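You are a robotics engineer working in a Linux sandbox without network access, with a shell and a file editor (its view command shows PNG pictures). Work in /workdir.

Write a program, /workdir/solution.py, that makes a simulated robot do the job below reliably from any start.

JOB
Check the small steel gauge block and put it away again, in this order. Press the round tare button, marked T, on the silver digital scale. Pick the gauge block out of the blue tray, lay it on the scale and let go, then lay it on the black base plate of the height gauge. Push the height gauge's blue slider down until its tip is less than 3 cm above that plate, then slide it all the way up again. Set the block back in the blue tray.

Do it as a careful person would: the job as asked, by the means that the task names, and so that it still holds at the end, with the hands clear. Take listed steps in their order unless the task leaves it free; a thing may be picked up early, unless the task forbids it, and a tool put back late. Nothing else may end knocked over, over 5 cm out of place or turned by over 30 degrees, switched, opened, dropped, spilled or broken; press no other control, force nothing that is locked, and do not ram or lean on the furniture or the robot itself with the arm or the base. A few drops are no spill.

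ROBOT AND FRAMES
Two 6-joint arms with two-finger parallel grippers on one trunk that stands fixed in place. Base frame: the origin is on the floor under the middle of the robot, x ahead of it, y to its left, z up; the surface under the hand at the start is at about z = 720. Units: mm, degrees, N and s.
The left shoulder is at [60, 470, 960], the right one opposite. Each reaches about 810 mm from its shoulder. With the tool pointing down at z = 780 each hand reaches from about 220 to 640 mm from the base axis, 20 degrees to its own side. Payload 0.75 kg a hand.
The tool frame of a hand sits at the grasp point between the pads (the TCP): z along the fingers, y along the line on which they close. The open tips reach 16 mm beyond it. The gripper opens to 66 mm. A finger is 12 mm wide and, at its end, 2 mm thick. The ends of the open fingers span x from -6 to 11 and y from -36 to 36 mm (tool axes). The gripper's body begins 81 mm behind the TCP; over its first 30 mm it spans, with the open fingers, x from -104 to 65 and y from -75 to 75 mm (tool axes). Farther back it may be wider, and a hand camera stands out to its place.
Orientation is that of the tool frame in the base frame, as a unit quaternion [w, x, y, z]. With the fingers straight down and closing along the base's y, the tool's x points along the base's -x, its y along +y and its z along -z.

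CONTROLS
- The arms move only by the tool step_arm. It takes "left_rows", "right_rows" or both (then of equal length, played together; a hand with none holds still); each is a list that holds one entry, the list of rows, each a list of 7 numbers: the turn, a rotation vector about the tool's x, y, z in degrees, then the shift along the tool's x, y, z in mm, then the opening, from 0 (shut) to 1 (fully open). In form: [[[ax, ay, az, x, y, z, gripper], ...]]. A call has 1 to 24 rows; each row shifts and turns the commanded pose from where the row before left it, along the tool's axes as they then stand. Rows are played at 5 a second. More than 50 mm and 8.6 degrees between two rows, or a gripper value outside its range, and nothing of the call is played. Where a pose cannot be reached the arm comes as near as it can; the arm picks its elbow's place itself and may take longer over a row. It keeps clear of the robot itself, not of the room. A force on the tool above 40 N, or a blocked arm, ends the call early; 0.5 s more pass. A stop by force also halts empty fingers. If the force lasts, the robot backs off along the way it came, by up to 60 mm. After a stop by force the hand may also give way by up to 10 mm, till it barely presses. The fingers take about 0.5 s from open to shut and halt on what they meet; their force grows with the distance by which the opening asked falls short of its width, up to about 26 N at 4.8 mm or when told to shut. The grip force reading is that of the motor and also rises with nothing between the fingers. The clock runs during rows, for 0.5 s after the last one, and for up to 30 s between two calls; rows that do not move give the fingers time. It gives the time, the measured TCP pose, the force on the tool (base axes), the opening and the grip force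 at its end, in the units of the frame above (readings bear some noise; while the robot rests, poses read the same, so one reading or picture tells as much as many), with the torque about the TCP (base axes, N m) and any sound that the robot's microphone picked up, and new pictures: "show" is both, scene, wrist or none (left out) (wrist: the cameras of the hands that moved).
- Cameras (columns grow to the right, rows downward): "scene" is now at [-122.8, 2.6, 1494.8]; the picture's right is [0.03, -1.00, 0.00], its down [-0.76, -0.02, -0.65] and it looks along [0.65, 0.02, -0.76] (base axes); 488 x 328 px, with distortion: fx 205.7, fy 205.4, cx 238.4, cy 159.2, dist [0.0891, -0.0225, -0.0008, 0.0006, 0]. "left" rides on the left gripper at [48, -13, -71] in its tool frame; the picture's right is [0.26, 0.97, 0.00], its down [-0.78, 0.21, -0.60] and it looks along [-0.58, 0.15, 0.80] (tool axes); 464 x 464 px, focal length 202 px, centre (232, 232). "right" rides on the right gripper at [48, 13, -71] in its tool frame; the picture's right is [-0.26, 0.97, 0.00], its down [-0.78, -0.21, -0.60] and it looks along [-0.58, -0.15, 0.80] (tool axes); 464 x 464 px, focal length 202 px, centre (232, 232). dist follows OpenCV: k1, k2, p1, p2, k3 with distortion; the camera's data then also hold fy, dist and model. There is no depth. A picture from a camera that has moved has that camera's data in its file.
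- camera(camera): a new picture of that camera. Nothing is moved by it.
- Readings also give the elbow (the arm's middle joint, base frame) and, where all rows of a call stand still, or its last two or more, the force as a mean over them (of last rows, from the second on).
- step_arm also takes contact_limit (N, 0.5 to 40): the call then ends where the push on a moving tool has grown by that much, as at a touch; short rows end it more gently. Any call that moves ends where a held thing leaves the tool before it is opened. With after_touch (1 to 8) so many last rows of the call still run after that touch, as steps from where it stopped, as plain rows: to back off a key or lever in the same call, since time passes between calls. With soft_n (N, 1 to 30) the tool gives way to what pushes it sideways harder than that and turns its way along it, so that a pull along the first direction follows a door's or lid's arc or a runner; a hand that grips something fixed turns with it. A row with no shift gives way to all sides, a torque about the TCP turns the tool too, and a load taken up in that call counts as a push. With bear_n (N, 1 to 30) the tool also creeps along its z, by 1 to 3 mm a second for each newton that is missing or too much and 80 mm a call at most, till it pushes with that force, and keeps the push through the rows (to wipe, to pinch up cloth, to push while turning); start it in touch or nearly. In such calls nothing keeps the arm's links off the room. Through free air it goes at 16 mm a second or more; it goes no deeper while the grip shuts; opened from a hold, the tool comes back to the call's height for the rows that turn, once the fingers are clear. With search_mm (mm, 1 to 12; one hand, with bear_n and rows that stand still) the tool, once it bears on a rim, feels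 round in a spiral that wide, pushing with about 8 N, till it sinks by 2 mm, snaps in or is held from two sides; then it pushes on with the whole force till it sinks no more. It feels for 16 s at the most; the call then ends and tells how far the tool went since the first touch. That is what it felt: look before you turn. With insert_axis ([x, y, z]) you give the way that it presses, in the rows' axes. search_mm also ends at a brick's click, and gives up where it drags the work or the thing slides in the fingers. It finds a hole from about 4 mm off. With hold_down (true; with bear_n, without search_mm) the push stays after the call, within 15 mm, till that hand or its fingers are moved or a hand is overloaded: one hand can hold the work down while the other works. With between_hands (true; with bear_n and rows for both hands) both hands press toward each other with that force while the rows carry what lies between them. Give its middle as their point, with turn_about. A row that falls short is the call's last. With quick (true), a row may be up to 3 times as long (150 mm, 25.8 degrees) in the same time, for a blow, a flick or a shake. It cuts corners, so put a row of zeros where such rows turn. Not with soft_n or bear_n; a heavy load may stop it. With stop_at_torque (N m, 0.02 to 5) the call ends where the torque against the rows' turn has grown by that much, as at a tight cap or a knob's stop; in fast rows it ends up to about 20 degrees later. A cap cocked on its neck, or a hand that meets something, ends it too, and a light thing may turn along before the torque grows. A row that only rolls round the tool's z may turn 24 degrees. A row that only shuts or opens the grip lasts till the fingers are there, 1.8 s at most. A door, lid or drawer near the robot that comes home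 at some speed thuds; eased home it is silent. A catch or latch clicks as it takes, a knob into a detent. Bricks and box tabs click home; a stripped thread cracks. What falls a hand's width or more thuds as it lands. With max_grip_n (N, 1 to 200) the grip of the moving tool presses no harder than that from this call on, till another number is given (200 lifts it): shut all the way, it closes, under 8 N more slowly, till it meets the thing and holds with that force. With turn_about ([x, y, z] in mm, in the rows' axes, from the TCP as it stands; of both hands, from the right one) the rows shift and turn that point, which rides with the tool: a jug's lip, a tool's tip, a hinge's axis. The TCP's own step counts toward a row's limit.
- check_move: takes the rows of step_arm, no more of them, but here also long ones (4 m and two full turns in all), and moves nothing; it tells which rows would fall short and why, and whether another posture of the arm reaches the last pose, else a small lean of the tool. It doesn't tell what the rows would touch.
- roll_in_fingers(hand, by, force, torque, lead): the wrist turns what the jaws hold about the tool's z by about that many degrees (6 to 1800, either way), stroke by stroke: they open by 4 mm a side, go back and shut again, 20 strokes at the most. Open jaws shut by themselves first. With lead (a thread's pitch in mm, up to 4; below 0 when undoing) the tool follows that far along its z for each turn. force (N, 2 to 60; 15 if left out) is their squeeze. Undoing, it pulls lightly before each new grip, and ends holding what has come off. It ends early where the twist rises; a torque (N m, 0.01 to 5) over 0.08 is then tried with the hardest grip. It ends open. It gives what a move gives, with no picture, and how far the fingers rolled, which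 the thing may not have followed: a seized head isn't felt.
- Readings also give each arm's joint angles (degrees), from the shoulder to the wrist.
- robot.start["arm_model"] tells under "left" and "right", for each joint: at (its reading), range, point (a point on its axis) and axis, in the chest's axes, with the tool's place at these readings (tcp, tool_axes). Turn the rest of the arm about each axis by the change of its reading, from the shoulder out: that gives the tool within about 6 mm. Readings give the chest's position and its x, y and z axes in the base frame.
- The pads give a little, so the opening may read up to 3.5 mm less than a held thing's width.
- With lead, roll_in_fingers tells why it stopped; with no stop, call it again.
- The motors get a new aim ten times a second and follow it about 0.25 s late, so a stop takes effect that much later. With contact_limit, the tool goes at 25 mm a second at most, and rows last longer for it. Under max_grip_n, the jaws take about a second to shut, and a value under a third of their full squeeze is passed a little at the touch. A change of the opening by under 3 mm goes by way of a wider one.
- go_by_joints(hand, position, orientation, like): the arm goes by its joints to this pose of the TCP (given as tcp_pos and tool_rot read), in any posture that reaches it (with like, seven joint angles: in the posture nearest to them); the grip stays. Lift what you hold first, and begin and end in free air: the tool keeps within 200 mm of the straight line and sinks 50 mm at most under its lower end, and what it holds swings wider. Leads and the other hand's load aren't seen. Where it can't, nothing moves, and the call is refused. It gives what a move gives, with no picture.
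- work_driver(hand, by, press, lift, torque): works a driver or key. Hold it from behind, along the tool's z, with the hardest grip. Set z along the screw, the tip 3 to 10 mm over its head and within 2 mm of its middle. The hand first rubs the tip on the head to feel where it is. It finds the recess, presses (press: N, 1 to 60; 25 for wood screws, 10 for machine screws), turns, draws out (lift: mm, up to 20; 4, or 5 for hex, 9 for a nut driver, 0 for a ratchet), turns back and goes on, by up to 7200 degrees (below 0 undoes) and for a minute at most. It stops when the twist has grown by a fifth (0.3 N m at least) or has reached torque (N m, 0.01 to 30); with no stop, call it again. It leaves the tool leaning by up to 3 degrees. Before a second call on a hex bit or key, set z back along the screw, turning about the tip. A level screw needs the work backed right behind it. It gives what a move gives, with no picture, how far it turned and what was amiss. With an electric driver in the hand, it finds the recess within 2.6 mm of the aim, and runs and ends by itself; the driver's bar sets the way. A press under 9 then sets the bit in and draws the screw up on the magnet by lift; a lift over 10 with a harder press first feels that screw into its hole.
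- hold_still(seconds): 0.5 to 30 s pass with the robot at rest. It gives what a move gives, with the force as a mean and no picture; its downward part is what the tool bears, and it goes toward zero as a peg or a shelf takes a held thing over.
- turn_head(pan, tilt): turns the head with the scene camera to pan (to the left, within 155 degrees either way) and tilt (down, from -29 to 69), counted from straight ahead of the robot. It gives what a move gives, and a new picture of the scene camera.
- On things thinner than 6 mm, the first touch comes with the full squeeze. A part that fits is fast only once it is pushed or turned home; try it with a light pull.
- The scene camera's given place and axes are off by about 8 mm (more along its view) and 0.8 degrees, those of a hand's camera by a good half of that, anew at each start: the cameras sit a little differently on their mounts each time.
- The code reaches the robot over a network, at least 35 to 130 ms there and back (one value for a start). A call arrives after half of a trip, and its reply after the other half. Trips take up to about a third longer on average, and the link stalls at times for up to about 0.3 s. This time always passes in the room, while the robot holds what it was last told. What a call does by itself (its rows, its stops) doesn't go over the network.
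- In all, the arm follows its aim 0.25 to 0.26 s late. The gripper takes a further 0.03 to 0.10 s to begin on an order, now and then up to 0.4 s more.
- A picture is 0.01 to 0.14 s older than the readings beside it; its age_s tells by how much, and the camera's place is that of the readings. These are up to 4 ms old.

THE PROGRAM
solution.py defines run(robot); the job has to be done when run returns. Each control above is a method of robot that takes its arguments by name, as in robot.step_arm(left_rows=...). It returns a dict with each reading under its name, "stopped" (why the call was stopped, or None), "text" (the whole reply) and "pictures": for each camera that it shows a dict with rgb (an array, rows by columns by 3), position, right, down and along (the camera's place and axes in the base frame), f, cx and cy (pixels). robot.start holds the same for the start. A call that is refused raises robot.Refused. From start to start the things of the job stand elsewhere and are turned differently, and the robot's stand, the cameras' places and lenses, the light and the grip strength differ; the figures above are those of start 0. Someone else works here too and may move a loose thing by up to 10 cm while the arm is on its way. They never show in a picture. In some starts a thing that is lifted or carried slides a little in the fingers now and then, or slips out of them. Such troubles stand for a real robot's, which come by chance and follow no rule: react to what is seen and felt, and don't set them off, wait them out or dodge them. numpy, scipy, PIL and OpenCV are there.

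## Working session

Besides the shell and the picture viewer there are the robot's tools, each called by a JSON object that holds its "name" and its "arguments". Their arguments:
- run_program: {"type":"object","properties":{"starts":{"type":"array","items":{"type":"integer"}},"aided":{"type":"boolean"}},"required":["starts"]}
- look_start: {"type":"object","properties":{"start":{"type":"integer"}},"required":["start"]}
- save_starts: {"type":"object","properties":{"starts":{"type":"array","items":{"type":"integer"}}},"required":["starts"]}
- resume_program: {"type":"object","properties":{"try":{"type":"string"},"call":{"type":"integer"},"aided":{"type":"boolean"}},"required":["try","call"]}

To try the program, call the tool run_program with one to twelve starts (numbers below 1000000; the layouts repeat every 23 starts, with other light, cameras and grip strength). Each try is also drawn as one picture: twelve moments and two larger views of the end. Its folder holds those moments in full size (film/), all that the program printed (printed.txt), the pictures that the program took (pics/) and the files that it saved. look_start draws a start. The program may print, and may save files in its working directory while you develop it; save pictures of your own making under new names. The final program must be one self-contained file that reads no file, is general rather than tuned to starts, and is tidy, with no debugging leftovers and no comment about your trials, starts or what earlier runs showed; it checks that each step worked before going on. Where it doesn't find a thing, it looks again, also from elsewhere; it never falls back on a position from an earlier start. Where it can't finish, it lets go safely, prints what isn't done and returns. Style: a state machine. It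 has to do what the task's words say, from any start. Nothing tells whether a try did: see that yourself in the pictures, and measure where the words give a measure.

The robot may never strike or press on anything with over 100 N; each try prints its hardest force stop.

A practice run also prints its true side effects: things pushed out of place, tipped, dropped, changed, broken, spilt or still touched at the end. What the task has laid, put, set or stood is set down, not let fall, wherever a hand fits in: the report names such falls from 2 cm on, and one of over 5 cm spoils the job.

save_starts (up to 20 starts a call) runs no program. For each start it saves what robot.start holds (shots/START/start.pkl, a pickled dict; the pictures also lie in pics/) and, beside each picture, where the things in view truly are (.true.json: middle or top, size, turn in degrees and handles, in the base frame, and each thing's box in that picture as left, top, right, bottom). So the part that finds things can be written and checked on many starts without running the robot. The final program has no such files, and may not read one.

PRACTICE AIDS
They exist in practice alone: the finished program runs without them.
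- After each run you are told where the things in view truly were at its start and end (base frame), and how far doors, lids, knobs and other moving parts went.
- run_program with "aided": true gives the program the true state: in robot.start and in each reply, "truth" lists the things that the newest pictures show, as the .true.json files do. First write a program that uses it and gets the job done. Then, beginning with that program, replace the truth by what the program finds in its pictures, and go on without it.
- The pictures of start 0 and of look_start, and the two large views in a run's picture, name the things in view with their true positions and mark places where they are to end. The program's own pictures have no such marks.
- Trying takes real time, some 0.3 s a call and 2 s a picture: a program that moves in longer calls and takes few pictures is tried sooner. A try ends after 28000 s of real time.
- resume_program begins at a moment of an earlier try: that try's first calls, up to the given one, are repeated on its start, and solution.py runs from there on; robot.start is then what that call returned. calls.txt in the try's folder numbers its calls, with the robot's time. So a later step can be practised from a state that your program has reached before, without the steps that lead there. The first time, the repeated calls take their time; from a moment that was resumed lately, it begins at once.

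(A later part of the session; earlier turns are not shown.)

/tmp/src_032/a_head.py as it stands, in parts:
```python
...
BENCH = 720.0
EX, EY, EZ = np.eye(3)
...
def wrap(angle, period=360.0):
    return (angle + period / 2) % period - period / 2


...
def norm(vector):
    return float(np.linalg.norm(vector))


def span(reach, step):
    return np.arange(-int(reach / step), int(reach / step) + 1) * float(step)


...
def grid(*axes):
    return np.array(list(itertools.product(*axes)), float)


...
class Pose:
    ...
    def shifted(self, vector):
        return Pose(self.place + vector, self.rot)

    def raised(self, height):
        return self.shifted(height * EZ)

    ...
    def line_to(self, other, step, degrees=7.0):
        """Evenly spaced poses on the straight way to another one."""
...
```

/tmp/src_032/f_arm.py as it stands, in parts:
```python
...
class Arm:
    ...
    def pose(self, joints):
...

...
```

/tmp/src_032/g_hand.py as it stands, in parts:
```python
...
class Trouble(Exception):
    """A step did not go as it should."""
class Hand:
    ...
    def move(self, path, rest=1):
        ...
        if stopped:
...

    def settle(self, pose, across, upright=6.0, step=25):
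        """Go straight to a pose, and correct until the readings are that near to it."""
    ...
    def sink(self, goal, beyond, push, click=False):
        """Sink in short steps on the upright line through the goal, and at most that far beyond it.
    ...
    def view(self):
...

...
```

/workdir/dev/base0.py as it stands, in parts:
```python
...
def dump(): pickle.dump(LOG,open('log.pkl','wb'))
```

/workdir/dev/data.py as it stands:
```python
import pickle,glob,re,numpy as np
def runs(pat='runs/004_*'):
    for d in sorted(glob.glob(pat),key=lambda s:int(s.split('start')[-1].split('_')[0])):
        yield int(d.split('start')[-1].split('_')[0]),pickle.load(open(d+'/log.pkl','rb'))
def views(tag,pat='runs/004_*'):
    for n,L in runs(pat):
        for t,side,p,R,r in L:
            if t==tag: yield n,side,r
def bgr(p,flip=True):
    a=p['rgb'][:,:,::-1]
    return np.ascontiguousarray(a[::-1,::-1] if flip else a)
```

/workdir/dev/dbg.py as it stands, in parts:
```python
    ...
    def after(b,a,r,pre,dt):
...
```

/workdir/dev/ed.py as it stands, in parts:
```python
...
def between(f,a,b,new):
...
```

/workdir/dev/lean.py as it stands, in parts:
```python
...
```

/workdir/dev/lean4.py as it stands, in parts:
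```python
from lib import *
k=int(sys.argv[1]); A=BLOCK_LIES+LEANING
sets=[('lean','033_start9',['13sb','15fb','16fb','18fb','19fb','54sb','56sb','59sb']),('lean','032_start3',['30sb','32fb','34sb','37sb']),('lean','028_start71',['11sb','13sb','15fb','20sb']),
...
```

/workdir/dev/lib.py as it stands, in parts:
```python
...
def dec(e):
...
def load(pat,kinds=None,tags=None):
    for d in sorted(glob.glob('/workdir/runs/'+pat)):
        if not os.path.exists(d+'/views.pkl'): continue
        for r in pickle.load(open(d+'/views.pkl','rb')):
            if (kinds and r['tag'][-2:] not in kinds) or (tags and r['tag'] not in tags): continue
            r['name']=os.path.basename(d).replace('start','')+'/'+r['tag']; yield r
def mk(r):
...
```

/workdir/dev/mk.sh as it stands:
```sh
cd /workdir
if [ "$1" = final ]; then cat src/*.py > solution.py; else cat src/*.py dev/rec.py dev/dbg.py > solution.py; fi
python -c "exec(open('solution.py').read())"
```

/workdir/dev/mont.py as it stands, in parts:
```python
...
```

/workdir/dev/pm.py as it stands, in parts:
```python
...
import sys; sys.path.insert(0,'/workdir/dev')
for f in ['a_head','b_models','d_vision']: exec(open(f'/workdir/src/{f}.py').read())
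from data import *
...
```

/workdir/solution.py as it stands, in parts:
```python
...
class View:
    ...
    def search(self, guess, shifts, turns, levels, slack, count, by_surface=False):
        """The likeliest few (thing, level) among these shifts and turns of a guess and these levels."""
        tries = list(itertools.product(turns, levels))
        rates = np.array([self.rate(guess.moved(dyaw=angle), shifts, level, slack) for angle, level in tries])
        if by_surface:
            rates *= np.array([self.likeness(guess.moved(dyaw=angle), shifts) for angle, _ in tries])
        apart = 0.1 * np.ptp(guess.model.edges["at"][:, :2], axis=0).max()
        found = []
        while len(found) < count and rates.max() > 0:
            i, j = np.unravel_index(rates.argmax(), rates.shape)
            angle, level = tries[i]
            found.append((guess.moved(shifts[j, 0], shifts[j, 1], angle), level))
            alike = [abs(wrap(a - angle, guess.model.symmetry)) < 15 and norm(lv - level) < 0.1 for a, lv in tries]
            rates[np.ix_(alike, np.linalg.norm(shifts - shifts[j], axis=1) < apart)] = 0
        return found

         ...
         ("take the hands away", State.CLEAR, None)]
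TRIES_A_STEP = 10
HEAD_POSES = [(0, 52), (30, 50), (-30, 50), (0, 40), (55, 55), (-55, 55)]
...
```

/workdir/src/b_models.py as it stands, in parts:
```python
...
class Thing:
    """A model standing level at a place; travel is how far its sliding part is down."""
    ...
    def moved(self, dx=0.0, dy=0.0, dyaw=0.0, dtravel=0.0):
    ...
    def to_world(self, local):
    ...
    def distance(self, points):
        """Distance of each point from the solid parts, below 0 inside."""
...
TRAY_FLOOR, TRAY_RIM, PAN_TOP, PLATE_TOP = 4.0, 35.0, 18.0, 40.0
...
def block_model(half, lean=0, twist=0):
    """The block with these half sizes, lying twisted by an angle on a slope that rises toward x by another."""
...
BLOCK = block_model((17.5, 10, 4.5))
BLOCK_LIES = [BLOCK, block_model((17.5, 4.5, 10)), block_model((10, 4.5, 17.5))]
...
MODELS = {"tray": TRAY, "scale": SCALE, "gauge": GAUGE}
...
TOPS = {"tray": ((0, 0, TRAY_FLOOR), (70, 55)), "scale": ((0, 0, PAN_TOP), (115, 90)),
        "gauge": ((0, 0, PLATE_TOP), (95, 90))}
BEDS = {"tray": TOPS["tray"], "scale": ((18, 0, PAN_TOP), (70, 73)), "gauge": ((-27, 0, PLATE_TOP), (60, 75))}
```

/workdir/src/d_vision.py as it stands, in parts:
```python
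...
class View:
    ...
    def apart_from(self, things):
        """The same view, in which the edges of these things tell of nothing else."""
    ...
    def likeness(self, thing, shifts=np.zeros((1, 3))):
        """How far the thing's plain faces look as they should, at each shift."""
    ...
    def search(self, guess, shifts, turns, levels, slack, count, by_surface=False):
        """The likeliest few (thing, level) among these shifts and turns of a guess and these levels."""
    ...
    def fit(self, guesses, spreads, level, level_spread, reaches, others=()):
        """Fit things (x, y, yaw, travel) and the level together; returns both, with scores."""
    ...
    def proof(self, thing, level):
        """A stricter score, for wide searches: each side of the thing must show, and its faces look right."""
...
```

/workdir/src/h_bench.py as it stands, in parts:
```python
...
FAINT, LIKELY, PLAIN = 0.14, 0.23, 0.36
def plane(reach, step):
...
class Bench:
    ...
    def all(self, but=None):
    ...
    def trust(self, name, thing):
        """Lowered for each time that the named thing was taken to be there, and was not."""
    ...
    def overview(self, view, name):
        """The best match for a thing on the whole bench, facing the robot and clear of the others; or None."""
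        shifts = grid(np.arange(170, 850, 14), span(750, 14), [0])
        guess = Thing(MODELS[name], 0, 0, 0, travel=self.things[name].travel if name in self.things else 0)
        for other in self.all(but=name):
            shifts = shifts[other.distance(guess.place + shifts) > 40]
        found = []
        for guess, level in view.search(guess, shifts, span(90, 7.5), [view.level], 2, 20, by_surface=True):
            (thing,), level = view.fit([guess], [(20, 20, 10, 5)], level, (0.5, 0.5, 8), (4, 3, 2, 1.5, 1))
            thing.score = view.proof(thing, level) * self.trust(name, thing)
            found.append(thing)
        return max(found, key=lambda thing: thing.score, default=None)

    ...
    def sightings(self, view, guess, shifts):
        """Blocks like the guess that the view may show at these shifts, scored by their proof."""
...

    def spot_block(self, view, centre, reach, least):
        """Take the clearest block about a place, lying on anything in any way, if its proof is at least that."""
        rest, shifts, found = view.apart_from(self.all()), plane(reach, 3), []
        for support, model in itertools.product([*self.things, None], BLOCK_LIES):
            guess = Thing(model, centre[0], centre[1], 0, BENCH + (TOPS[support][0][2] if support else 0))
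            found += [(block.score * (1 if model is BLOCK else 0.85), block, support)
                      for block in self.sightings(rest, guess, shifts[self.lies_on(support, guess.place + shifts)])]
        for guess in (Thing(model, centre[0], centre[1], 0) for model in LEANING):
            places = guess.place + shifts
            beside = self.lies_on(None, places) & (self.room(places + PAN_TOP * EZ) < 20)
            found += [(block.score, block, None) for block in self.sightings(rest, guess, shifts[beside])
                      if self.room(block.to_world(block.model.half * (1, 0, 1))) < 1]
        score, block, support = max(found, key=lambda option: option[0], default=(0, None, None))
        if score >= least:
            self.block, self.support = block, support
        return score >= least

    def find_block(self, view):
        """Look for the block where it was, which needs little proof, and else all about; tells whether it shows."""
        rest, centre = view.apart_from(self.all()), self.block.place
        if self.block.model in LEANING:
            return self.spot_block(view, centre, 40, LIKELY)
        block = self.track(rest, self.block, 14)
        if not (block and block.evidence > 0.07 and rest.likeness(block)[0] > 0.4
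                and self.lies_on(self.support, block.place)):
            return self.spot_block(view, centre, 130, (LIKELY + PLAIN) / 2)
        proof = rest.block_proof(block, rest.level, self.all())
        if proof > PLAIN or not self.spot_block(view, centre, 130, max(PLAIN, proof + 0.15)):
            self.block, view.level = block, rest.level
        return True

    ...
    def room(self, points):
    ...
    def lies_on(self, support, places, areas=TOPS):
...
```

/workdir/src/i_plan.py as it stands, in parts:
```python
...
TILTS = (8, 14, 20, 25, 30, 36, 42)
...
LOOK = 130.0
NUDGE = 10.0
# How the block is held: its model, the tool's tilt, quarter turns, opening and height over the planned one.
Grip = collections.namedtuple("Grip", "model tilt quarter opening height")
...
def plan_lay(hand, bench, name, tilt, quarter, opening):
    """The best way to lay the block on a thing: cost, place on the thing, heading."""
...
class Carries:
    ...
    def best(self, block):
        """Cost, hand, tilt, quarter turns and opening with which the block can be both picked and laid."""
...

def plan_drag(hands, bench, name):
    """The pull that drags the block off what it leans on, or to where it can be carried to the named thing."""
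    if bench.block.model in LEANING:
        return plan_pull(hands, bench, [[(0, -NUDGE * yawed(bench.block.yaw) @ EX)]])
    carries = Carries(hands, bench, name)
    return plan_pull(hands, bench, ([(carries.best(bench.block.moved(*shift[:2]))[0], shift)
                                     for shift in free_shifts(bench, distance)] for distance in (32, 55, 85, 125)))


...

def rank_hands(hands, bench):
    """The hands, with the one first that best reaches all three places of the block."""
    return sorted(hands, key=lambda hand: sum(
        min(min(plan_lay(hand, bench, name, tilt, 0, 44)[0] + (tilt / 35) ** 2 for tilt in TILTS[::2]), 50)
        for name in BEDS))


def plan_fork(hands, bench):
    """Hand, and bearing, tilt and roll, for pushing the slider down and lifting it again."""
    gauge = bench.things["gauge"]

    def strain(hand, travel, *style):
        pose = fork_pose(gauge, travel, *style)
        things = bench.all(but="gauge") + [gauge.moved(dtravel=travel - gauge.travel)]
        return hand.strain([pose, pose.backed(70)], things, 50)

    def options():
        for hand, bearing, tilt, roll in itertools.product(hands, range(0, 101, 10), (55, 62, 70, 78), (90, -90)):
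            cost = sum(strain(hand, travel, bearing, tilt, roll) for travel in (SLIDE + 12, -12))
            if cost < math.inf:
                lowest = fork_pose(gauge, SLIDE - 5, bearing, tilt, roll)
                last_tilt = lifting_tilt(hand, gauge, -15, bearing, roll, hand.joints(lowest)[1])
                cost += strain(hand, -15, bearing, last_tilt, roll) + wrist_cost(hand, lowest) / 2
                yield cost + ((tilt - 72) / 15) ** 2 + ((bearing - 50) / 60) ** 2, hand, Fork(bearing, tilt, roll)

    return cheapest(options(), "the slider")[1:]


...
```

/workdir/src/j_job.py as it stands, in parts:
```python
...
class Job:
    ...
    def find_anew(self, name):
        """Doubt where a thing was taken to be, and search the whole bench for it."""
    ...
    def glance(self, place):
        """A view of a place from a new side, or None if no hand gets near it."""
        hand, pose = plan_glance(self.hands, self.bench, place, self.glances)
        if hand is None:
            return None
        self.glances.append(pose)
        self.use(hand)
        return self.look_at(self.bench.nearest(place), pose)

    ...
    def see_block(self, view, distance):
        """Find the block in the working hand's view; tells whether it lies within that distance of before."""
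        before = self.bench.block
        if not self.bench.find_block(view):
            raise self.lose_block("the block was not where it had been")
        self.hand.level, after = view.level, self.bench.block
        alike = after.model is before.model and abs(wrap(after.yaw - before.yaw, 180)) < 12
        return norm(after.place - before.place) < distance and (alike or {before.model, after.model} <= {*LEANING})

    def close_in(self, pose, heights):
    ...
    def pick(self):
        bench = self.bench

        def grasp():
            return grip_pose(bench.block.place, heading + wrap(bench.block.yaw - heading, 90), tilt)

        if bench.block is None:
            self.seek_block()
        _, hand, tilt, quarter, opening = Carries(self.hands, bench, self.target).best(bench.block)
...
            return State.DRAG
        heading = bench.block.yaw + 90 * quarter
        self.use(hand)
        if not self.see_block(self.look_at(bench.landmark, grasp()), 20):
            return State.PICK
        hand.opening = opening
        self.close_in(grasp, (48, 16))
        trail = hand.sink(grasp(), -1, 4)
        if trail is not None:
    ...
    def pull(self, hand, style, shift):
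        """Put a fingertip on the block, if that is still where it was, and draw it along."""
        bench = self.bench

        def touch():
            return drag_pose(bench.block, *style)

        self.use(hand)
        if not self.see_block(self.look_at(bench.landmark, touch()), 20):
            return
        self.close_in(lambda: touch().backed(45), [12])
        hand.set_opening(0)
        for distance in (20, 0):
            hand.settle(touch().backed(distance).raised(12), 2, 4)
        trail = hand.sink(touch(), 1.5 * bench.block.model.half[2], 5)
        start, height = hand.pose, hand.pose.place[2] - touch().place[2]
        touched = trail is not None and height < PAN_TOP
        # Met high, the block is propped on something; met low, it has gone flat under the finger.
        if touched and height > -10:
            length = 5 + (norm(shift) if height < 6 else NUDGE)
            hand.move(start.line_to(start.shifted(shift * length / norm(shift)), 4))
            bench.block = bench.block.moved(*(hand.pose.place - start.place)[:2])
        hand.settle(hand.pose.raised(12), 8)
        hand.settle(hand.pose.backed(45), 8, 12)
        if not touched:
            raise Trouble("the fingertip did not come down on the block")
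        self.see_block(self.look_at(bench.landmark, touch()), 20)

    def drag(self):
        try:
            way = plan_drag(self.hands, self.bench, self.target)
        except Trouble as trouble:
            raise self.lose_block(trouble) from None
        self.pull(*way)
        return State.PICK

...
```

```bash
cd /workdir; grep "ov OK\|ov FAIL" runs/034_start21/trace.txt; grep "ov OK" runs/032_start21/trace.txt; python dev/mont.py /workdir/v/m.jpg 2 0.8 runs/034_start21/02ov.jpg runs/034_start21/49ov.jpg;  sed -n '/== drag 3/,$p' runs/034_start0/trace.txt | head -34 | cut -c1-130
```

```text
  01ov OK tray 0.68 0.77 [348.1, 195.7, 720.0] -0.3 0.0 lv [0.0, 0.0, 0.0]  2.4s
  02ov OK scale 0.47 1.0 [750.4, 217.3, 720.0] -88.37 0.0 lv [0.0, 0.0, 0.0]  1.6s
  03ov OK gauge 0.5 0.73 [537.8, 290.3, 720.0] -0.1 1.08 lv [0.0, 0.0, 0.0]  1.9s
  48ov OK scale 0.47 1.0 [750.3, 217.3, 720.0] -88.54 0.0 lv [0.0, 0.0, 0.0]  1.9s
  49ov OK scale 0.39 1.0 [750.6, 217.3, 720.0] -88.57 0.0 lv [0.0, 0.0, 0.0]  2.0s
  50ov OK scale 0.5 1.0 [461.7, 15.6, 720.0] -0.88 0.0 lv [0.0, 0.0, 0.0]  1.9s
  01ov OK tray 0.7 0.77 [346.7, 195.7, 720.0] -0.31 0.0 lv [0.0, 0.0, 0.0]  2.2s
  02ov OK scale 0.52 0.99 [461.3, 14.4, 720.0] -0.64 0.0 lv [0.0, 0.0, 0.0]  1.5s
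  03ov OK gauge 0.5 0.73 [543.8, 294.2, 720.0] -0.76 1.65 lv [0.0, 0.0, 0.0]  1.5s
== drag 3 call 162
  plan_pull left (np.float64(-40.0), 25, 0) [6.1, 7.9, 0.0] 1.2s
   #163 l 322.5 2 [524.7, 103.0, 887.2] miss [0.0, -2.9, 1.3] F [18.4, -13.9, -1.6] w 66.0 0.1 j 36.3
   #164 l 323.3 0 [524.6, 103.1, 887.3] miss  F [18.4, -14.4, -3.0] w 66.0 0.0 j 36.3
  46sv OK scale 0.69 0.63 [521.3, -28.4, 720.0] 0.78 0.0 lv [1.1, -1.3, -0.4]  0.7s
  47sb OK 4 0.57 0.7 [565.3, 70.8, 720.0] 292.28 0.0 lv [1.1, -1.3, -0.4] None 3.1s
  48fb OK 4 0.57 0.7 [565.3, 70.8, 720.0] 292.28 0.0 lv [1.1, -1.3, -0.4] None 3.2s
   #165 l 328.6 3 [551.2, 83.0, 839.5] miss [-0.3, 0.7, 19.0] F [-17.6, 12.5, 2.8] w 66.0 0.0 j 46.0
   #166 l 329.6 1 [552.1, 82.0, 820.1] miss [0.6, -0.3, -0.4] F [-18.4, 13.6, 3.1] w 66.0 0.0 j 48.6
   #167 l 330.4 0 [552.3, 81.9, 820.2] miss  F [-16.5, 13.0, 1.9] w 66.0 0.0 j 48.6
  49sb OK 4 0.56 0.69 [564.2, 71.3, 720.0] 291.1 0.0 lv [1.1, -1.3, -0.4] None 3.7s
  50fb OK 4 0.56 0.69 [564.2, 71.3, 720.0] 291.1 0.0 lv [1.1, -1.3, -0.4] None 3.7s
   #168 l 335.9 0 [553.2, 80.7, 820.7] miss  F [-1.7, 0.8, 4.4] w 0.2 18.5 j 48.7
   #169 l 336.9 1 [558.7, 77.5, 797.0] miss [0.1, 1.5, -0.9] F [-19.8, 15.0, 2.9] w 0.2 19.2 j 52.7
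   #170 l 337.9 1 [566.6, 71.1, 780.3] miss [1.6, 0.5, 0.6] F [-20.7, 16.7, 3.8] w 0.2 18.9 j 56.8
   #171 l 338.9 1 [566.4, 69.9, 777.8] miss [1.4, -0.7, 3.5] F [-3.6, 4.6, 4.4] w 0.2 19.7 j 57.1
   #172 l 339.8 1 [566.8, 69.3, 774.4] miss [1.8, -1.3, 1.6] F [5.8, -3.9, 4.3] w 0.2 18.9 j 57.5
   #173 l 340.8 1 [564.2, 70.5, 768.5] miss [-0.8, -0.1, -2.6] F [7.8, -3.6, 3.3] w 0.2 19.2 j 57.5
   #174 l 341.8 1 [563.4, 70.8, 765.4] miss [-1.6, 0.2, -0.6] F [-8.2, 6.1, 5.3] w 0.2 19.1 j 57.8
   #175 l 342.7 1 [563.1, 71.1, 760.6] miss [-1.9, 0.5, -2.3] F [-19.1, 14.8, 5.7] w 0.2 19.1 j 58.4
   #176 l 343.7 1 [565.4, 68.3, 760.1] miss [0.4, -2.3, 2.0] F [-11.4, 8.6, 4.8] w 0.2 19.4 j 58.8
   #177 l 344.6 1 [566.4, 70.5, 759.1] miss [1.4, -0.1, 1.5] F [-19.7, 13.9, 5.6] w 0.2 19.0 j 58.9
   #178 l 345.6 1 [567.1, 72.1, 757.5] miss [2.1, 1.5, 0.9] F [-20.1, 15.6, 6.3] w 0.2 19.1 j 59.2
   #179 l 346.6 1 [569.2, 71.9, 757.5] miss [4.2, 1.3, 2.5] F [11.7, -7.2, 8.1] w 0.2 19.1 j 59.2
   #180 l 347.5 1 [569.1, 72.2, 757.4] miss [4.1, 1.6, 2.4] F [19.8, -10.4, 5.6] w 0.2 19.4 j 59.1
   #181 l 348.5 1 [567.0, 73.5, 756.4] miss [2.0, 2.9, 1.5] F [7.4, -1.0, 6.1] w 0.2 18.7 j 59.0
  sink 7.3 miss [2.0, 2.9, -11.3]
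   #182 l 349.4 1 [563.6, 74.8, 755.4] miss [-3.4, 1.3, -13.0] F [20.4, -10.1, -0.3] w 0.2 19.3 j 58.9
   #183 l 350.4 1 [559.2, 71.5, 756.7] miss [-7.8, -2.0, -11.7] F [17.2, -10.0, -3.2] w 0.2 19.1 j 58.7
   #184 l 351.3 1 [559.2, 70.8, 759.4] miss [-7.8, -2.7, -9.0] F [15.2, -12.5, -8.5] w 0.2 18.8 j 58.4
   #185 l 352.3 1 [566.2, 73.4, 766.9] miss [-0.8, -0.1, -1.5] F [8.7, -7.3, -8.2] w 0.2 18.9 j 57.7
   #186 l 353.5 2 [553.0, 84.4, 810.8] miss [1.4, -1.0, 3.1] F [20.3, -16.5, -6.5] w 0.2 19.5 j 49.1
   #187 l 354.6 2 [525.6, 104.7, 889.0] miss [2.6, -1.2, 3.4] F [17.2, -12.5, -4.4] w 0.2 19.3 j 35.7
   #188 l 356.4 0 [524.3, 105.5, 888.6] miss  F [9.4, -6.1, -4.7] w 66.3 0.1 j 35.6
```

View /workdir/v/m.jpg

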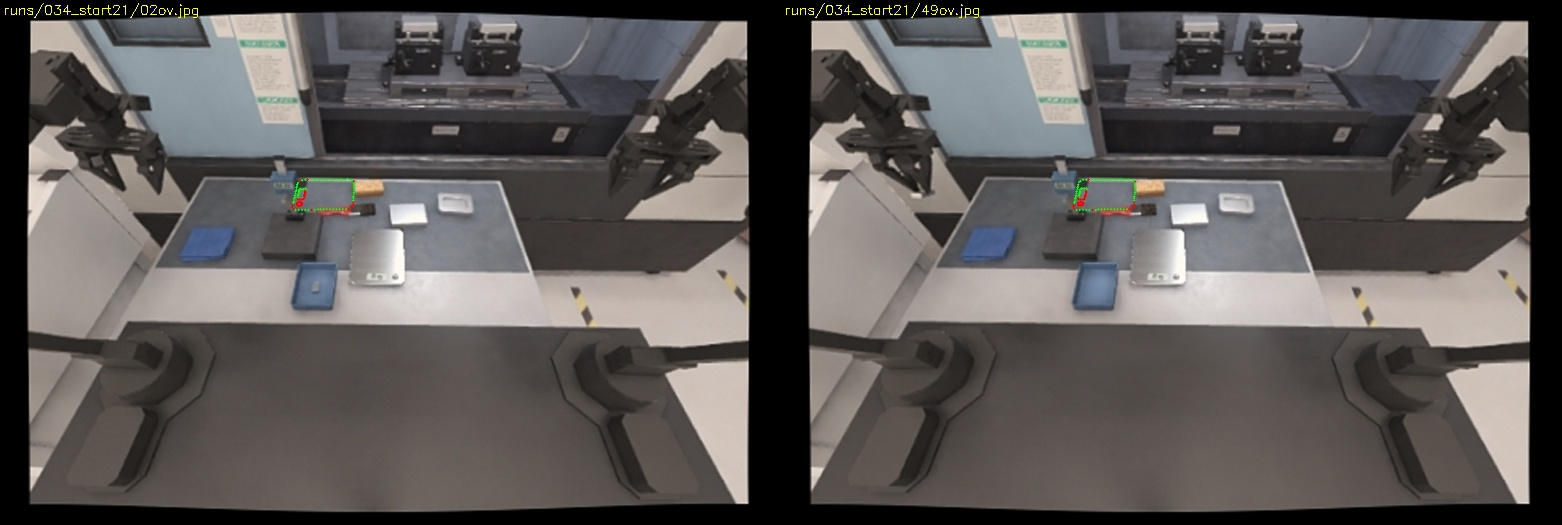

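```bash
cd /workdir; cat > dev/ov1.py <<'E'
from lib import *
for pat in ('034_start21','032_start21'):
  r=list(load(pat,tags=['02ov']))[0]; view,B=mk(r); name='scale'
  shifts = grid(np.arange(170, 850, 14), span(750, 14), [0])
  guess = Thing(MODELS[name], 0, 0, 0)
  for other in B.all(but=name): shifts = shifts[other.distance(guess.place + shifts) > 40]
  out=[]
  for i,(g, level) in enumerate(view.search(guess, shifts, span(90, 7.5), [view.level], 2, 20, by_surface=True)):
    (t,), level = view.fit([g], [(20, 20, 10, 5)], level, (0.5, 0.5, 8), (4, 3, 2, 1.5, 1))
    out.append((round(float(view.proof(t, level)),2),i,g.place[:2].round().tolist(),g.yaw,t.place[:2].round().tolist(),round(t.yaw),round(float(t.score),2),round(float(view.likeness(t)[0]),2)))
  print(pat); [print('  ',o) for o in sorted(out,reverse=True)[:4]+[o for o in out if abs(o[2][0]-461)<30 and abs(o[2][1]-15)<30]]
E
cd dev; python ov1.py; grep -h "ov OK scale" ../runs/02[6-9]*/trace.txt ../runs/03*/trace.txt | awk '{print $4}' | sort -n | awk '{a[NR]=$1} END{print NR,a[1],a[3],a[int(NR*.1)],a[int(NR/2)],a[NR]}'
```

```text
034_start21
   (0.47, 5, [744.0, 224.0], np.float64(-90.0), [750.0, 217.0], -88, 0.46, 1.0)
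   (0.42, 0, [744.0, 196.0], np.float64(90.0), [750.0, 204.0], 89, 0.42, 1.0)
   (0.38, 6, [730.0, 196.0], np.float64(15.0), [739.0, 191.0], 7, 0.51, 0.86)
   (0.37, 17, [730.0, 224.0], np.float64(-75.0), [737.0, 221.0], -70, 0.39, 0.93)
   (0.36, 4, [450.0, 14.0], np.float64(0.0), [445.0, 15.0], -1, 0.39, 1.0)
032_start21
   (0.52, 6, [464.0, 14.0], np.float64(0.0), [461.0, 14.0], -1, 0.5, 1.0)
   (0.48, 8, [744.0, 224.0], np.float64(-90.0), [750.0, 218.0], -88, 0.47, 1.0)
   (0.39, 2, [744.0, 196.0], np.float64(90.0), [750.0, 204.0], 90, 0.4, 1.0)
   (0.36, 17, [744.0, 224.0], np.float64(90.0), [751.0, 217.0], 91, 0.4, 0.92)
   (0.52, 6, [464.0, 14.0], np.float64(0.0), [461.0, 14.0], -1, 0.5, 1.0)
91 0.39 0.47 0.49 0.57 0.7
```

```bash
cd /workdir; cat > dev/ov2.py <<'E'
from lib import *
k=int(sys.argv[1])
def cands(B,view,name,fine):
    shifts = grid(np.arange(170, 850, 14), span(750, 14), [0])
    guess = Thing(MODELS[name], 0, 0, 0)
    for other in B.all(but=name): shifts = shifts[other.distance(guess.place + shifts) > 40]
    out=[[],[]]
    for g0, level in view.search(guess, shifts, span(90, 7.5), [view.level], 2, 20, by_surface=True):
        for i,(g,lv) in enumerate([(g0,level)]+view.search(g0,plane(21,3.5),span(6,3),[level],1,1)):
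            (t,), l2 = view.fit([g], [(20, 20, 10, 5)], lv, (0.5, 0.5, 8), (4, 3, 2, 1.5, 1) if i==0 else (2,1.5,1.5,1))
            out[i].append((float(view.proof(t, l2)),t))
    return out
res=[]
ds=[d for d in sorted(glob.glob('runs/02[679]_*')+glob.glob('runs/03[24]_*')) if os.path.exists(d+'/views.pkl')]
for d in ds[k::2]:
    V=list(load(d[5:],kinds=['ov','sv']))
    for r in [r for r in V if r['tag'] in('02ov','03ov')]:
        name=r['args'][0]; tr=[x for x in V if x['tag'][-2:]=='sv' and x['args'][0]==name and x['result']]
        if not tr: continue
        truth=np.array(tr[-1 if '034_start21' in d else 0]['result'][1:3]); v,B=mk(r); row=[r['name'],name]
        for o in cands(B,v,name,1):
            dist=lambda t:min(math.hypot(t.place[0]-60,t.place[1]-s) for s in(470,-470))
            T=max([(s,dist(t)) for s,t in o if norm(t.place[:2]-truth)<35],default=(0,0)); F=[(s,dist(t)) for s,t in o if norm(t.place[:2]-truth)>=50]
            row+=[T,F]
        res.append(row)
pickle.dump(res,open(f'/tmp/ov{k}.pkl','wb'))
E
cd dev; (python ov2.py 0 & python ov2.py 1; wait); cat > ov3.py <<'E'
import pickle,numpy as np
R=sum([pickle.load(open(f'/tmp/ov{k}.pkl','rb')) for k in(0,1)],[])
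for name in('scale','gauge'):
  rs=[r for r in R if r[1]==name]; print(name,len(rs),'max true dist',round(max(r[2][1] for r in rs)))
  for i,lab in((2,'old'),(4,'fine')):
    for w in (lambda d:1,lambda d:np.clip((900-d)/220,0,1)):
        m=np.array([r[i][0]*w(r[i][1])/max([s*w(d) for s,d in r[i+1]]+[0.01]) for r in rs]); print('  ',lab,np.sort(m)[:7].round(2),np.median(m).round(2),'true',np.sort([r[i][0] for r in rs])[:4].round(2))
E
python ov3.py
```

```text
scale 55 max true dist 661
   old [0.77 1.08 1.19 1.21 1.22 1.26 1.29] 1.55 true [0.36 0.47 0.48 0.49]
   old [1.03 1.21 1.22 1.25 1.26 1.33 1.36] 1.6 true [0.36 0.47 0.48 0.49]
   fine [1.14 1.17 1.17 1.18 1.25 1.26 1.37] 1.58 true [0.47 0.48 0.49 0.5 ]
   fine [1.14 1.17 1.17 1.23 1.27 1.37 1.38] 1.59 true [0.47 0.48 0.49 0.5 ]
gauge 49 max true dist 707
   old [0.97 1.05 1.1  1.52 1.56 1.57 1.63] 2.8 true [0.41 0.41 0.41 0.42]
   old [0.97 1.05 1.1  1.38 1.52 1.56 1.63] 2.83 true [0.41 0.41 0.41 0.42]
   fine [0.   0.   0.96 1.54 1.54 1.82 1.91] 2.91 true [0.   0.   0.41 0.41]
   fine [0.   0.   0.96 1.37 1.54 1.82 1.91] 2.84 true [0.   0.   0.41 0.41]
```

```bash
cd /workdir/dev; python - <<'E'
import pickle,numpy as np
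R=sum([pickle.load(open(f'/tmp/ov{k}.pkl','rb')) for k in(0,1)],[])
for r in R:
    m=[r[i][0]/max([s for s,d in r[i+1]]+[0.01]) for i in(2,4)]
    if min(m)<1.2: print(r[0],r[1],np.round(r[2],2),np.round(max(r[3]),2),'|',np.round(r[4],2),np.round(max(r[5]),2))
E
cd ..; for s in 032_start3 034_start2; do grep "ov OK gauge\|sv OK gauge" runs/$s/trace.txt | head -3; done
```

```text
026_80/03ov gauge [4.7000e-01 5.3812e+02] [4.500e-01 5.232e+02] | [4.6000e-01 5.3572e+02] [1.2000e-01 7.4865e+02]
029_102/03ov gauge [  0.41 234.86] [2.6000e-01 2.9839e+02] | [0 0] [2.6000e-01 2.9825e+02]
029_94/02ov scale [5.2000e-01 6.6067e+02] [4.200e-01 5.825e+02] | [5.2000e-01 6.6164e+02] [4.4000e-01 5.8341e+02]
032_14/02ov scale [  0.48 396.89] [4.1000e-01 6.9085e+02] | [  0.48 398.13] [4.1000e-01 6.8833e+02]
032_17/03ov gauge [4.3000e-01 5.0257e+02] [4.5000e-01 4.8313e+02] | [0 0] [4.4000e-01 4.8667e+02]
034_21/02ov scale [3.6000e-01 5.9669e+02] [4.7000e-01 7.3521e+02] | [5.1000e-01 6.0588e+02] [4.0000e-01 7.3796e+02]
026_71/02ov scale [4.9000e-01 6.5984e+02] [4.0000e-01 5.7665e+02] | [4.9000e-01 6.5395e+02] [4.3000e-01 5.7665e+02]
029_97/02ov scale [  0.47 376.5 ] [3.7000e-01 6.6534e+02] | [  0.47 375.67] [4.0000e-01 6.5987e+02]
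032_15/03ov gauge [4.6000e-01 5.1389e+02] [4.2000e-01 4.9351e+02] | [4.30e-01 5.06e+02] [4.5000e-01 4.9805e+02]
032_21/02ov scale [5.2000e-01 6.0711e+02] [4.8000e-01 7.3472e+02] | [5.100e-01 6.062e+02] [4.1000e-01 7.3791e+02]
  03ov OK gauge 0.44 0.73 [554.9, 301.3, 720.0] -0.56 1.49 lv [0.0, 0.0, 0.0]  1.5s
  44sv OK gauge 0.51 0.14 [549.7, 295.7, 720.0] -0.5 1.49 lv [3.2, 0.2, -2.3]  1.2s
  56sv OK gauge 0.56 0.56 [548.8, 296.2, 720.0] -0.47 0.21 lv [3.2, 0.9, 1.9]  1.0s
  03ov OK gauge 0.44 0.72 [620.1, 310.9, 720.0] 0.23 2.11 lv [0.0, 0.0, 0.0]  2.0s
  80sv OK gauge 0.59 0.22 [614.7, 298.4, 720.0] -3.08 2.04 lv [-1.4, 0.3, 3.8]  1.4s
  86sv OK gauge 0.58 0.57 [607.2, 297.3, 720.0] -3.03 2.67 lv [-2.2, 0.2, 3.6]  1.0s
```

```bash
cd /workdir; python - <<'E'
import sys; sys.path.insert(0,'dev'); from ed import *
between('h_bench','''        for guess, level in view.search(guess, shifts, span(90, 7.5)''','''        return max(found, key=lambda thing''','''        for rough, _ in view.search(guess, shifts, span(90, 7.5), [view.level], 2, 20, by_surface=True):
            for guess, level in view.search(rough, plane(21, 3.5), span(6, 3), [view.level], 1, 1):
                (thing,), level = view.fit([guess], [(20, 20, 10, 5)], level, (0.5, 0.5, 8), (2, 1.5, 1.5, 1))
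                thing.score = view.proof(thing, level) * self.trust(name, thing)
                found.append(thing)
''')
sub('b_models','LEANING = [block_model(BLOCK.half, 34, twist) for twist in (-36, -18, 0, 18, 36)]','LEANING = {twist: block_model(BLOCK.half, 34, twist) for twist in (-36, -18, 0, 18, 36)}')
between('h_bench','''    def spot_block''','''    def find_block''','''    def leaning_sightings(self, view, centre, shifts):
        """Blocks that may lean on a thing, each as the flat one that the fingers can take it for."""
        places = centre * (1, 1, 0) + BENCH * EZ + shifts
        shifts = shifts[self.lies_on(None, places) & (self.room(places + PAN_TOP * EZ) < 20)]
        for twist, model in LEANING.items():
            for block in self.sightings(view, Thing(model, centre[0], centre[1], 0), shifts):
                if self.room(block.to_world(model.half * (1, 0, 1))) < 1:
                    yield block.score, Thing(BLOCK, *block.to_world(-4 * EX)[:2], block.yaw + twist), None

    def spot_block(self, view, centre, reach, least):
        """Take the clearest block about a place, lying on anything in any way, if its proof is at least that."""
        rest, shifts, found = view.apart_from(self.all()), plane(reach, 3), [(0, None, None)]
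        for support, model in itertools.product([*self.things, None], BLOCK_LIES):
            guess = Thing(model, centre[0], centre[1], 0, BENCH + (TOPS[support][0][2] if support else 0))
            found += [(block.score * (1 if model is BLOCK else 0.85), block, support)
                      for block in self.sightings(rest, guess, shifts[self.lies_on(support, guess.place + shifts)])]
        if all(score < PLAIN for score, _, _ in found):
            found += self.leaning_sightings(rest, centre, shifts)
        score, block, support = max(found, key=lambda option: option[0])
        if score >= least:
            self.block, self.support = block, support
            block.score = score
        return score >= least

''')
sub('h_bench','''        if self.block.model in LEANING:
            return self.spot_block(view, centre, 40, LIKELY)
''','')
between('i_plan','def plan_drag','    carries = Carries','''def plan_drag(hands, bench, name):
    """The pull that drags the block to where it can be picked up and carried to the named thing."""
''')
sub('i_plan','NUDGE = 10.0\n','')
between('i_plan','def rank_hands','def plan_fork','''def bed_cost(hand, bench, name):
    """What it takes a hand to lay the block on a thing, with the grip that suits it best."""
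    return min(plan_lay(hand, bench, name, tilt, 0, 44)[0] + (tilt / 35) ** 2 for tilt in TILTS[::2])


def rank_hands(hands, bench):
    """The hands, with the one first that best reaches all three places of the block."""
    return sorted(hands, key=lambda hand: sum(min(bed_cost(hand, bench, name), 50) for name in BEDS))


''')
sub('j_job','''        if hand is None or bench.block.model in LEANING:
''','''        if hand is None:
''')
sub('j_job','''        alike = after.model is before.model and abs(wrap(after.yaw - before.yaw, 180)) < 12
        return norm(after.place - before.place) < distance and (alike or {before.model, after.model} <= {*LEANING})
''','''        return (after.model is before.model and norm(after.place - before.place) < distance
                and abs(wrap(after.yaw - before.yaw, 180)) < 15)
''')
between('j_job','''        trail = hand.sink(touch(), 1.5''','''        hand.settle(hand.pose.raised(12), 8)''','''        touched = hand.sink(touch(), 7, 5) is not None and hand.pose.place[2] < touch().place[2] + PAN_TOP
        if touched:
            start, height = hand.pose, hand.pose.place[2] - touch().place[2]
            # Met high, the block leans on something, and is only drawn down off it.
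            way = shift * (1 + 5 / norm(shift)) if height < 6 else shift * 22 / norm(shift) - height * EZ
            hand.move(start.line_to(start.shifted(way), 4))
            bench.block = bench.block.moved(*(hand.pose.place - start.place)[:2])
''')
sub('j_job','''    def drag(self):
        try:''','''    def drag(self):
        if all(bed_cost(hand, self.bench, self.target) == math.inf for hand in self.hands):
            self.find_anew(self.target)
            raise Trouble(f"no hand can get at the {self.target}")
        try:''')
for f in ('dev/dbg.py','dev/lib.py','dev/lean.py','dev/lean4.py','dev/sbreg.py'):
    s=open(f).read().replace('+LEANING','+list(LEANING.values())'); open(f,'w').write(s)
E
cat > dev/ov4.py <<'E'
from lib import *
k=int(sys.argv[1]); n=0; t0=time.process_time()
ds=[d for d in sorted(glob.glob('runs/02[0679]_*')+glob.glob('runs/03[24]_*')+glob.glob('runs/01[67]_*')) if os.path.exists(d+'/views.pkl')]
for d in ds[k::2]:
    for r in load(d[5:],tags=['01ov','02ov','03ov']):
        v,B=mk(r); t=B.overview(v,r['args'][0]); old=dec(r['result']); n+=1
        if norm(t.place-old.place)>12 or abs(wrap(t.yaw-old.yaw,180))>4 or t.score<0.42: print(r['name'],r['args'][0],old.place.round(),round(old.yaw),'->',t.place.round(),round(t.yaw),round(t.score,2),flush=True)
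print(n,(time.process_time()-t0)/n)
E
cd dev; (python ov4.py 0 > /tmp/r0.txt &  python ov4.py 1 > /tmp/r1.txt; wait); cat /tmp/r0.txt /tmp/r1.txt
```

```text
016_16/03ov gauge [607. -28. 720.] -46 -> [601. -29. 720.] -45 0.41
020_53/03ov gauge [488. 148. 720.] -2 -> [486. 147. 720.] -2 0.41
020_57/03ov gauge [610. 322. 720.] 1 -> [599. 314. 720.] 2 0.48
027_85/03ov gauge [598. -12. 720.] -46 -> [596. -12. 720.] -46 0.41
029_105/03ov gauge [547. 427. 720.] -7 -> [547. 417. 720.] 0 0.41
032_15/03ov gauge [537. 281. 720.] 0 -> [518. 274. 720.] 1 0.45
132 3.3984473868333334
016_17/03ov gauge [458. 170. 720.] -1 -> [442. 165. 720.] -1 0.42
020_49/02ov scale [519. 299. 720.] 0 -> [448.  14. 720.] 0 0.46
020_49/03ov gauge [532. 107. 720.] -2 -> [696. 289. 720.] 15 0.21
020_51/01ov tray [ 478. -184.  720.] -44 -> [ 471. -185.  720.] -49 0.68
027_86/03ov gauge [483. 168. 720.] -2 -> [479. 165. 720.] -1 0.41
029_102/03ov gauge [280. 497. 720.] 43 -> [286. 500. 720.] 44 0.4
032_2/01ov tray [419. 207. 720.] -4 -> [418. 208. 720.] 2 0.63
034_21/02ov scale [750. 217. 720.] -88 -> [459.  14. 720.] -1 0.51
132 3.371768914681818
```

```bash
cd /workdir; python - <<'E'
import sys; sys.path.insert(0,'dev'); from ed import *
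between('h_bench','''        found = []
        for rough, _ in''','''        return max(found, key=lambda thing''','''        tries, found = view.search(guess, shifts, span(90, 7.5), [view.level], 2, 20, by_surface=True), []
        tries += [t for rough, level in tries for t in view.search(rough, plane(21, 3.5), span(6, 3), [level], 1, 1)]
        for guess, level in tries:
            (thing,), level = view.fit([guess], [(20, 20, 10, 5)], level, (0.5, 0.5, 8), (4, 3, 2, 1.5, 1))
            thing.score = view.proof(thing, level) * self.trust(name, thing)
            found.append(thing)
''')
E
cd dev; (python ov4.py 0 > /tmp/r0.txt &  python ov4.py 1 > /tmp/r1.txt; wait); cat /tmp/r0.txt /tmp/r1.txt; cd ..;  cat src/*.py dev/rec.py dev/dbg.py dev/x_lean.py > solution.py; sed -i 's/^TRIES_A_STEP = 10/TRIES_A_STEP = 6/' solution.py; python -c "exec(open('solution.py').read())"
```

```text
016_16/03ov gauge [607. -28. 720.] -46 -> [607. -28. 720.] -46 0.42
020_53/03ov gauge [488. 148. 720.] -2 -> [488. 148. 720.] -2 0.41
020_59/01ov tray [331. 324. 720.] -1 -> [333. 323. 720.] -5 0.7
026_81/03ov gauge [605. 388. 720.] -1 -> [595. 376. 720.] 3 0.51
029_105/03ov gauge [547. 427. 720.] -7 -> [547. 427. 720.] -7 0.41
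132 4.2222238337196965
020_49/02ov scale [519. 299. 720.] 0 -> [448.  14. 720.] 0 0.46
020_49/03ov gauge [532. 107. 720.] -2 -> [532. 107. 720.] -2 0.2
027_86/03ov gauge [483. 168. 720.] -2 -> [483. 168. 720.] -2 0.41
029_102/03ov gauge [280. 497. 720.] 43 -> [280. 497. 720.] 43 0.42
034_21/02ov scale [750. 217. 720.] -88 -> [459.  14. 720.] -1 0.51
132 4.207795197409091
```

{"name": "run_program", "arguments": {"starts": [0,2,15,9,21,14]}}

```text
start 0: the program ran to its end; ended at 433 s after 200 calls; force stops 0; side effects: none; picture: runs/035_start0/film.png
truly, at the start (base frame, mm): digital scale tare button middle [432.0, -85.0, 739.0], slid to -0.0 (shut 0.0, open 2.0); gauge block middle [398.0, 150.0, 728.0], turned -90.0 degrees; digital scale pan top [536.0, -30.0, 738.0], turned -90.0 degrees; height gauge plate top [566.0, 250.0, 760.0], turned -90.0 degrees; gauge slider middle [653.0, 247.0, 908.0], slid to 1.5 (shut 0.0, open 90.0); parts tray top [398.0, 150.0, 724.0], turned 0.0 degrees; parts tray middle [398.0, 150.0, 737.0], turned 0.0 degrees; height gauge middle [593.0, 250.0, 858.0], turned -90.0 degrees; digital scale middle [518.0, -30.0, 729.0], turned -90.0 degrees
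truly, at the end (base frame, mm): digital scale tare button middle [432.0, -85.0, 739.0], slid to -0.0 (shut 0.0, open 2.0); gauge block middle [516.0, -12.0, 742.0], turned -137.0 degrees; digital scale pan top [536.0, -30.0, 738.0], turned -90.0 degrees; height gauge plate top [566.0, 250.0, 760.0], turned -90.0 degrees; gauge slider middle [653.0, 247.0, 908.0], slid to 1.5 (shut 0.0, open 90.0); parts tray top [397.0, 151.0, 724.0], turned 0.0 degrees
truly, parts that move: digital scale tare button slides from 0 (shut) to 2 (open) mm: -0 at the start, -0 to -0 on the way, -0 at the end; gauge slider slides from 0 (shut) to 90 (open) mm: 1.5 at the start, 1.5 to 1.5 on the way, 1.5 at the end
Could not lay the block down: left leaning.
Could not lay the block down: left leaning.
The job is done.

start 2: the program ran to its end; ended at 518 s after 236 calls; force stops 0; side effects: none; picture: runs/035_start2/film.png
truly, at the start (base frame, mm): digital scale tare button middle [450.0, -35.0, 739.0], slid to -0.0 (shut 0.0, open 2.0); gauge block middle [416.0, 200.0, 728.0], turned -90.0 degrees; digital scale pan top [554.0, 20.0, 738.0], turned -90.0 degrees; height gauge plate top [584.0, 300.0, 760.0], turned -90.0 degrees; gauge slider middle [671.0, 297.0, 908.0], slid to 1.5 (shut 0.0, open 90.0); parts tray top [416.0, 200.0, 724.0], turned 0.0 degrees; digital scale middle [536.0, 20.0, 729.0], turned -90.0 degrees; parts tray middle [416.0, 200.0, 737.0], turned 0.0 degrees
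truly, at the end (base frame, mm): digital scale tare button middle [450.0, -35.0, 739.0], slid to -0.0 (shut 0.0, open 2.0); gauge block middle [506.0, 62.0, 742.0], turned 137.0 degrees; digital scale pan top [554.0, 20.0, 738.0], turned -90.0 degrees; height gauge plate top [584.0, 300.0, 760.0], turned -90.0 degrees; gauge slider middle [671.0, 297.0, 908.0], slid to 1.5 (shut 0.0, open 90.0); parts tray top [415.0, 200.0, 724.0], turned 0.0 degrees
truly, parts that move: digital scale tare button slides from 0 (shut) to 2 (open) mm: -0 at the start, -0 to -0 on the way, -0 at the end; gauge slider slides from 0 (shut) to 90 (open) mm: 1.5 at the start, 1.5 to 1.5 on the way, 1.5 at the end
Could not lay the block down: left leaning.
Could not pick up the block: the block was not where it had been.
Could not lay the block down: left leaning.
The job is done.

start 15: the program ran to its end; ended at 351 s after 174 calls; force stops 0; side effects: none; picture: runs/035_start15/film.png
truly, at the start (base frame, mm): digital scale tare button middle [384.0, -34.0, 739.0], slid to -0.0 (shut 0.0, open 2.0); gauge block middle [350.0, 201.0, 728.0], turned -90.0 degrees; digital scale pan top [488.0, 21.0, 738.0], turned -90.0 degrees; height gauge plate top [518.0, 301.0, 760.0], turned -90.0 degrees; gauge slider middle [605.0, 298.0, 908.0], slid to 1.5 (shut 0.0, open 90.0); parts tray top [350.0, 201.0, 724.0], turned 0.0 degrees; digital scale middle [470.0, 21.0, 729.0], turned -90.0 degrees; parts tray middle [350.0, 201.0, 737.0], turned 0.0 degrees
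truly, at the end (base frame, mm): digital scale tare button middle [384.0, -34.0, 739.0], slid to -0.0 (shut 0.0, open 2.0); gauge block middle [492.0, 11.0, 742.0], turned -143.0 degrees; digital scale pan top [488.0, 21.0, 738.0], turned -90.0 degrees; height gauge plate top [518.0, 301.0, 760.0], turned -90.0 degrees; gauge slider middle [605.0, 298.0, 908.0], slid to 1.5 (shut 0.0, open 90.0); parts tray top [347.0, 202.0, 724.0], turned -1.0 degrees
truly, parts that move: digital scale tare button slides from 0 (shut) to 2 (open) mm: -0 at the start, -0 to -0 on the way, -0 at the end; gauge slider slides from 0 (shut) to 90 (open) mm: 1.5 at the start, 1.5 to 1.5 on the way, 1.5 at the end
Could not lay the block down: left leaning.
Could not lay the block down: left leaning.
The job is done.

start 9: the program ran to its end; ended at 478 s after 112 calls; force stops 0; side effects: none; picture: runs/035_start9/film.png
truly, at the start (base frame, mm): digital scale tare button middle [384.0, -149.0, 739.0], slid to -0.0 (shut 0.0, open 2.0); gauge block middle [350.0, 86.0, 728.0], turned -90.0 degrees; digital scale pan top [488.0, -94.0, 738.0], turned -90.0 degrees; height gauge plate top [518.0, 186.0, 760.0], turned -90.0 degrees; gauge slider middle [605.0, 183.0, 908.0], slid to 1.5 (shut 0.0, open 90.0); parts tray top [350.0, 86.0, 724.0], turned 0.0 degrees; parts tray middle [350.0, 86.0, 737.0], turned 0.0 degrees; digital scale middle [470.0, -94.0, 729.0], turned -90.0 degrees; height gauge middle [545.0, 186.0, 858.0], turned -90.0 degrees
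truly, at the end (base frame, mm): digital scale tare button middle [384.0, -149.0, 739.0], slid to -0.0 (shut 0.0, open 2.0); gauge block middle [465.0, 1.0, 735.0], turned 0.0 degrees; digital scale pan top [488.0, -94.0, 738.0], turned -90.0 degrees; height gauge plate top [518.0, 186.0, 760.0], turned -90.0 degrees; gauge slider middle [605.0, 183.0, 908.0], slid to 1.5 (shut 0.0, open 90.0); parts tray top [350.0, 86.0, 724.0], turned 0.0 degrees
truly, parts that move: digital scale tare button slides from 0 (shut) to 2 (open) mm: -0 at the start, -0 to -0 on the way, -0 at the end; gauge slider slides from 0 (shut) to 90 (open) mm: 1.5 at the start, 1.5 to 1.5 on the way, 1.5 at the end
Could not lay the block down: left leaning.
Could not drag the block to where it can be picked up: the block was not where it had been.
Could not drag the block to where it can be picked up: the block was not where it had been.
Could not drag the block to where it can be picked up: the block was not where it had been.
Could not drag the block to where it can be picked up: no hand can get at the block.
Not done: scale; tray; scale; clear.

start 21: the program ran to its end; ended at 503 s after 221 calls; force stops 0; side effects: none; picture: runs/035_start21/film.png
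truly, at the start (base frame, mm): digital scale tare button middle [375.0, -35.0, 739.0], slid to -0.0 (shut 0.0, open 2.0); gauge block middle [341.0, 200.0, 728.0], turned -90.0 degrees; digital scale pan top [479.0, 20.0, 738.0], turned -90.0 degrees; height gauge plate top [509.0, 300.0, 760.0], turned -90.0 degrees; gauge slider middle [596.0, 297.0, 908.0], slid to 1.5 (shut 0.0, open 90.0); parts tray top [341.0, 200.0, 724.0], turned 0.0 degrees; digital scale middle [461.0, 20.0, 729.0], turned -90.0 degrees; parts tray middle [341.0, 200.0, 737.0], turned 0.0 degrees
truly, at the end (base frame, mm): digital scale tare button middle [375.0, -35.0, 739.0], slid to -0.0 (shut 0.0, open 2.0); gauge block middle [479.0, 41.0, 742.0], turned 129.0 degrees; digital scale pan top [480.0, 20.0, 738.0], turned -90.0 degrees; height gauge plate top [509.0, 300.0, 760.0], turned -90.0 degrees; gauge slider middle [596.0, 297.0, 908.0], slid to 1.5 (shut 0.0, open 90.0); parts tray top [341.0, 200.0, 724.0], turned 0.0 degrees; wiping cloth middle [505.0, 580.0, 730.0], turned -87.0 degrees
truly, parts that move: digital scale tare button slides from 0 (shut) to 2 (open) mm: -0 at the start, -0 to -0 on the way, -0 at the end; gauge slider slides from 0 (shut) to 90 (open) mm: 1.5 at the start, 1.5 to 1.5 on the way, 1.5 at the end
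Could not lay the block down: left leaning.
Could not drag the block to where it can be picked up: the block has moved.
Could not lay the block down: left leaning.
Could not drag the block to where it can be picked up: the block was not where it had been.
The job is done.

start 14: the program ran to its end; ended at 604 s after 234 calls; force stops 0; side effects: none; picture: runs/035_start14/film.png
truly, at the start (base frame, mm): digital scale tare button middle [245.0, -156.0, 739.0], slid to -0.0 (shut 0.0, open 2.0); gauge block middle [387.0, 34.0, 728.0], turned -135.0 degrees; digital scale pan top [358.0, -191.0, 738.0], turned -135.0 degrees; height gauge plate top [577.0, -14.0, 760.0], turned -135.0 degrees; gauge slider middle [636.0, -78.0, 908.0], slid to 1.5 (shut 0.0, open 90.0); parts tray top [387.0, 34.0, 724.0], turned -45.0 degrees; digital scale middle [345.0, -178.0, 729.0], turned -135.0 degrees; parts tray middle [387.0, 34.0, 737.0], turned -45.0 degrees; aluminium blank middle [398.0, -380.0, 732.0], turned -132.0 degrees; chip brush middle [575.0, -238.0, 728.0], turned -129.0 degrees
truly, at the end (base frame, mm): gauge block middle [446.0, -151.0, 737.0], turned -45.0 degrees; digital scale pan top [358.0, -191.0, 738.0], turned -135.0 degrees; height gauge plate top [577.0, -14.0, 760.0], turned -135.0 degrees; gauge slider middle [636.0, -78.0, 908.0], slid to 1.5 (shut 0.0, open 90.0); parts tray top [387.0, 32.0, 724.0], turned -44.0 degrees; milled part middle [317.0, -546.0, 732.0], turned -139.0 degrees; aluminium blank middle [398.0, -380.0, 732.0], turned -132.0 degrees
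truly, parts that move: digital scale tare button slides from 0 (shut) to 2 (open) mm: -0 at the start, -0 to -0 on the way, -0 at the end; gauge slider slides from 0 (shut) to 90 (open) mm: 1.5 at the start, 1.5 to 1.5 on the way, 1.5 at the end
Could not lay the block down: left leaning.
Could not drag the block to where it can be picked up: the block has moved.
Could not lay the block down: left leaning.
Could not pick up the block: something holds the fingers up.
Could not drag the block to where it can be picked up: the block was not where it had been.
Not done: scale; clear.
```

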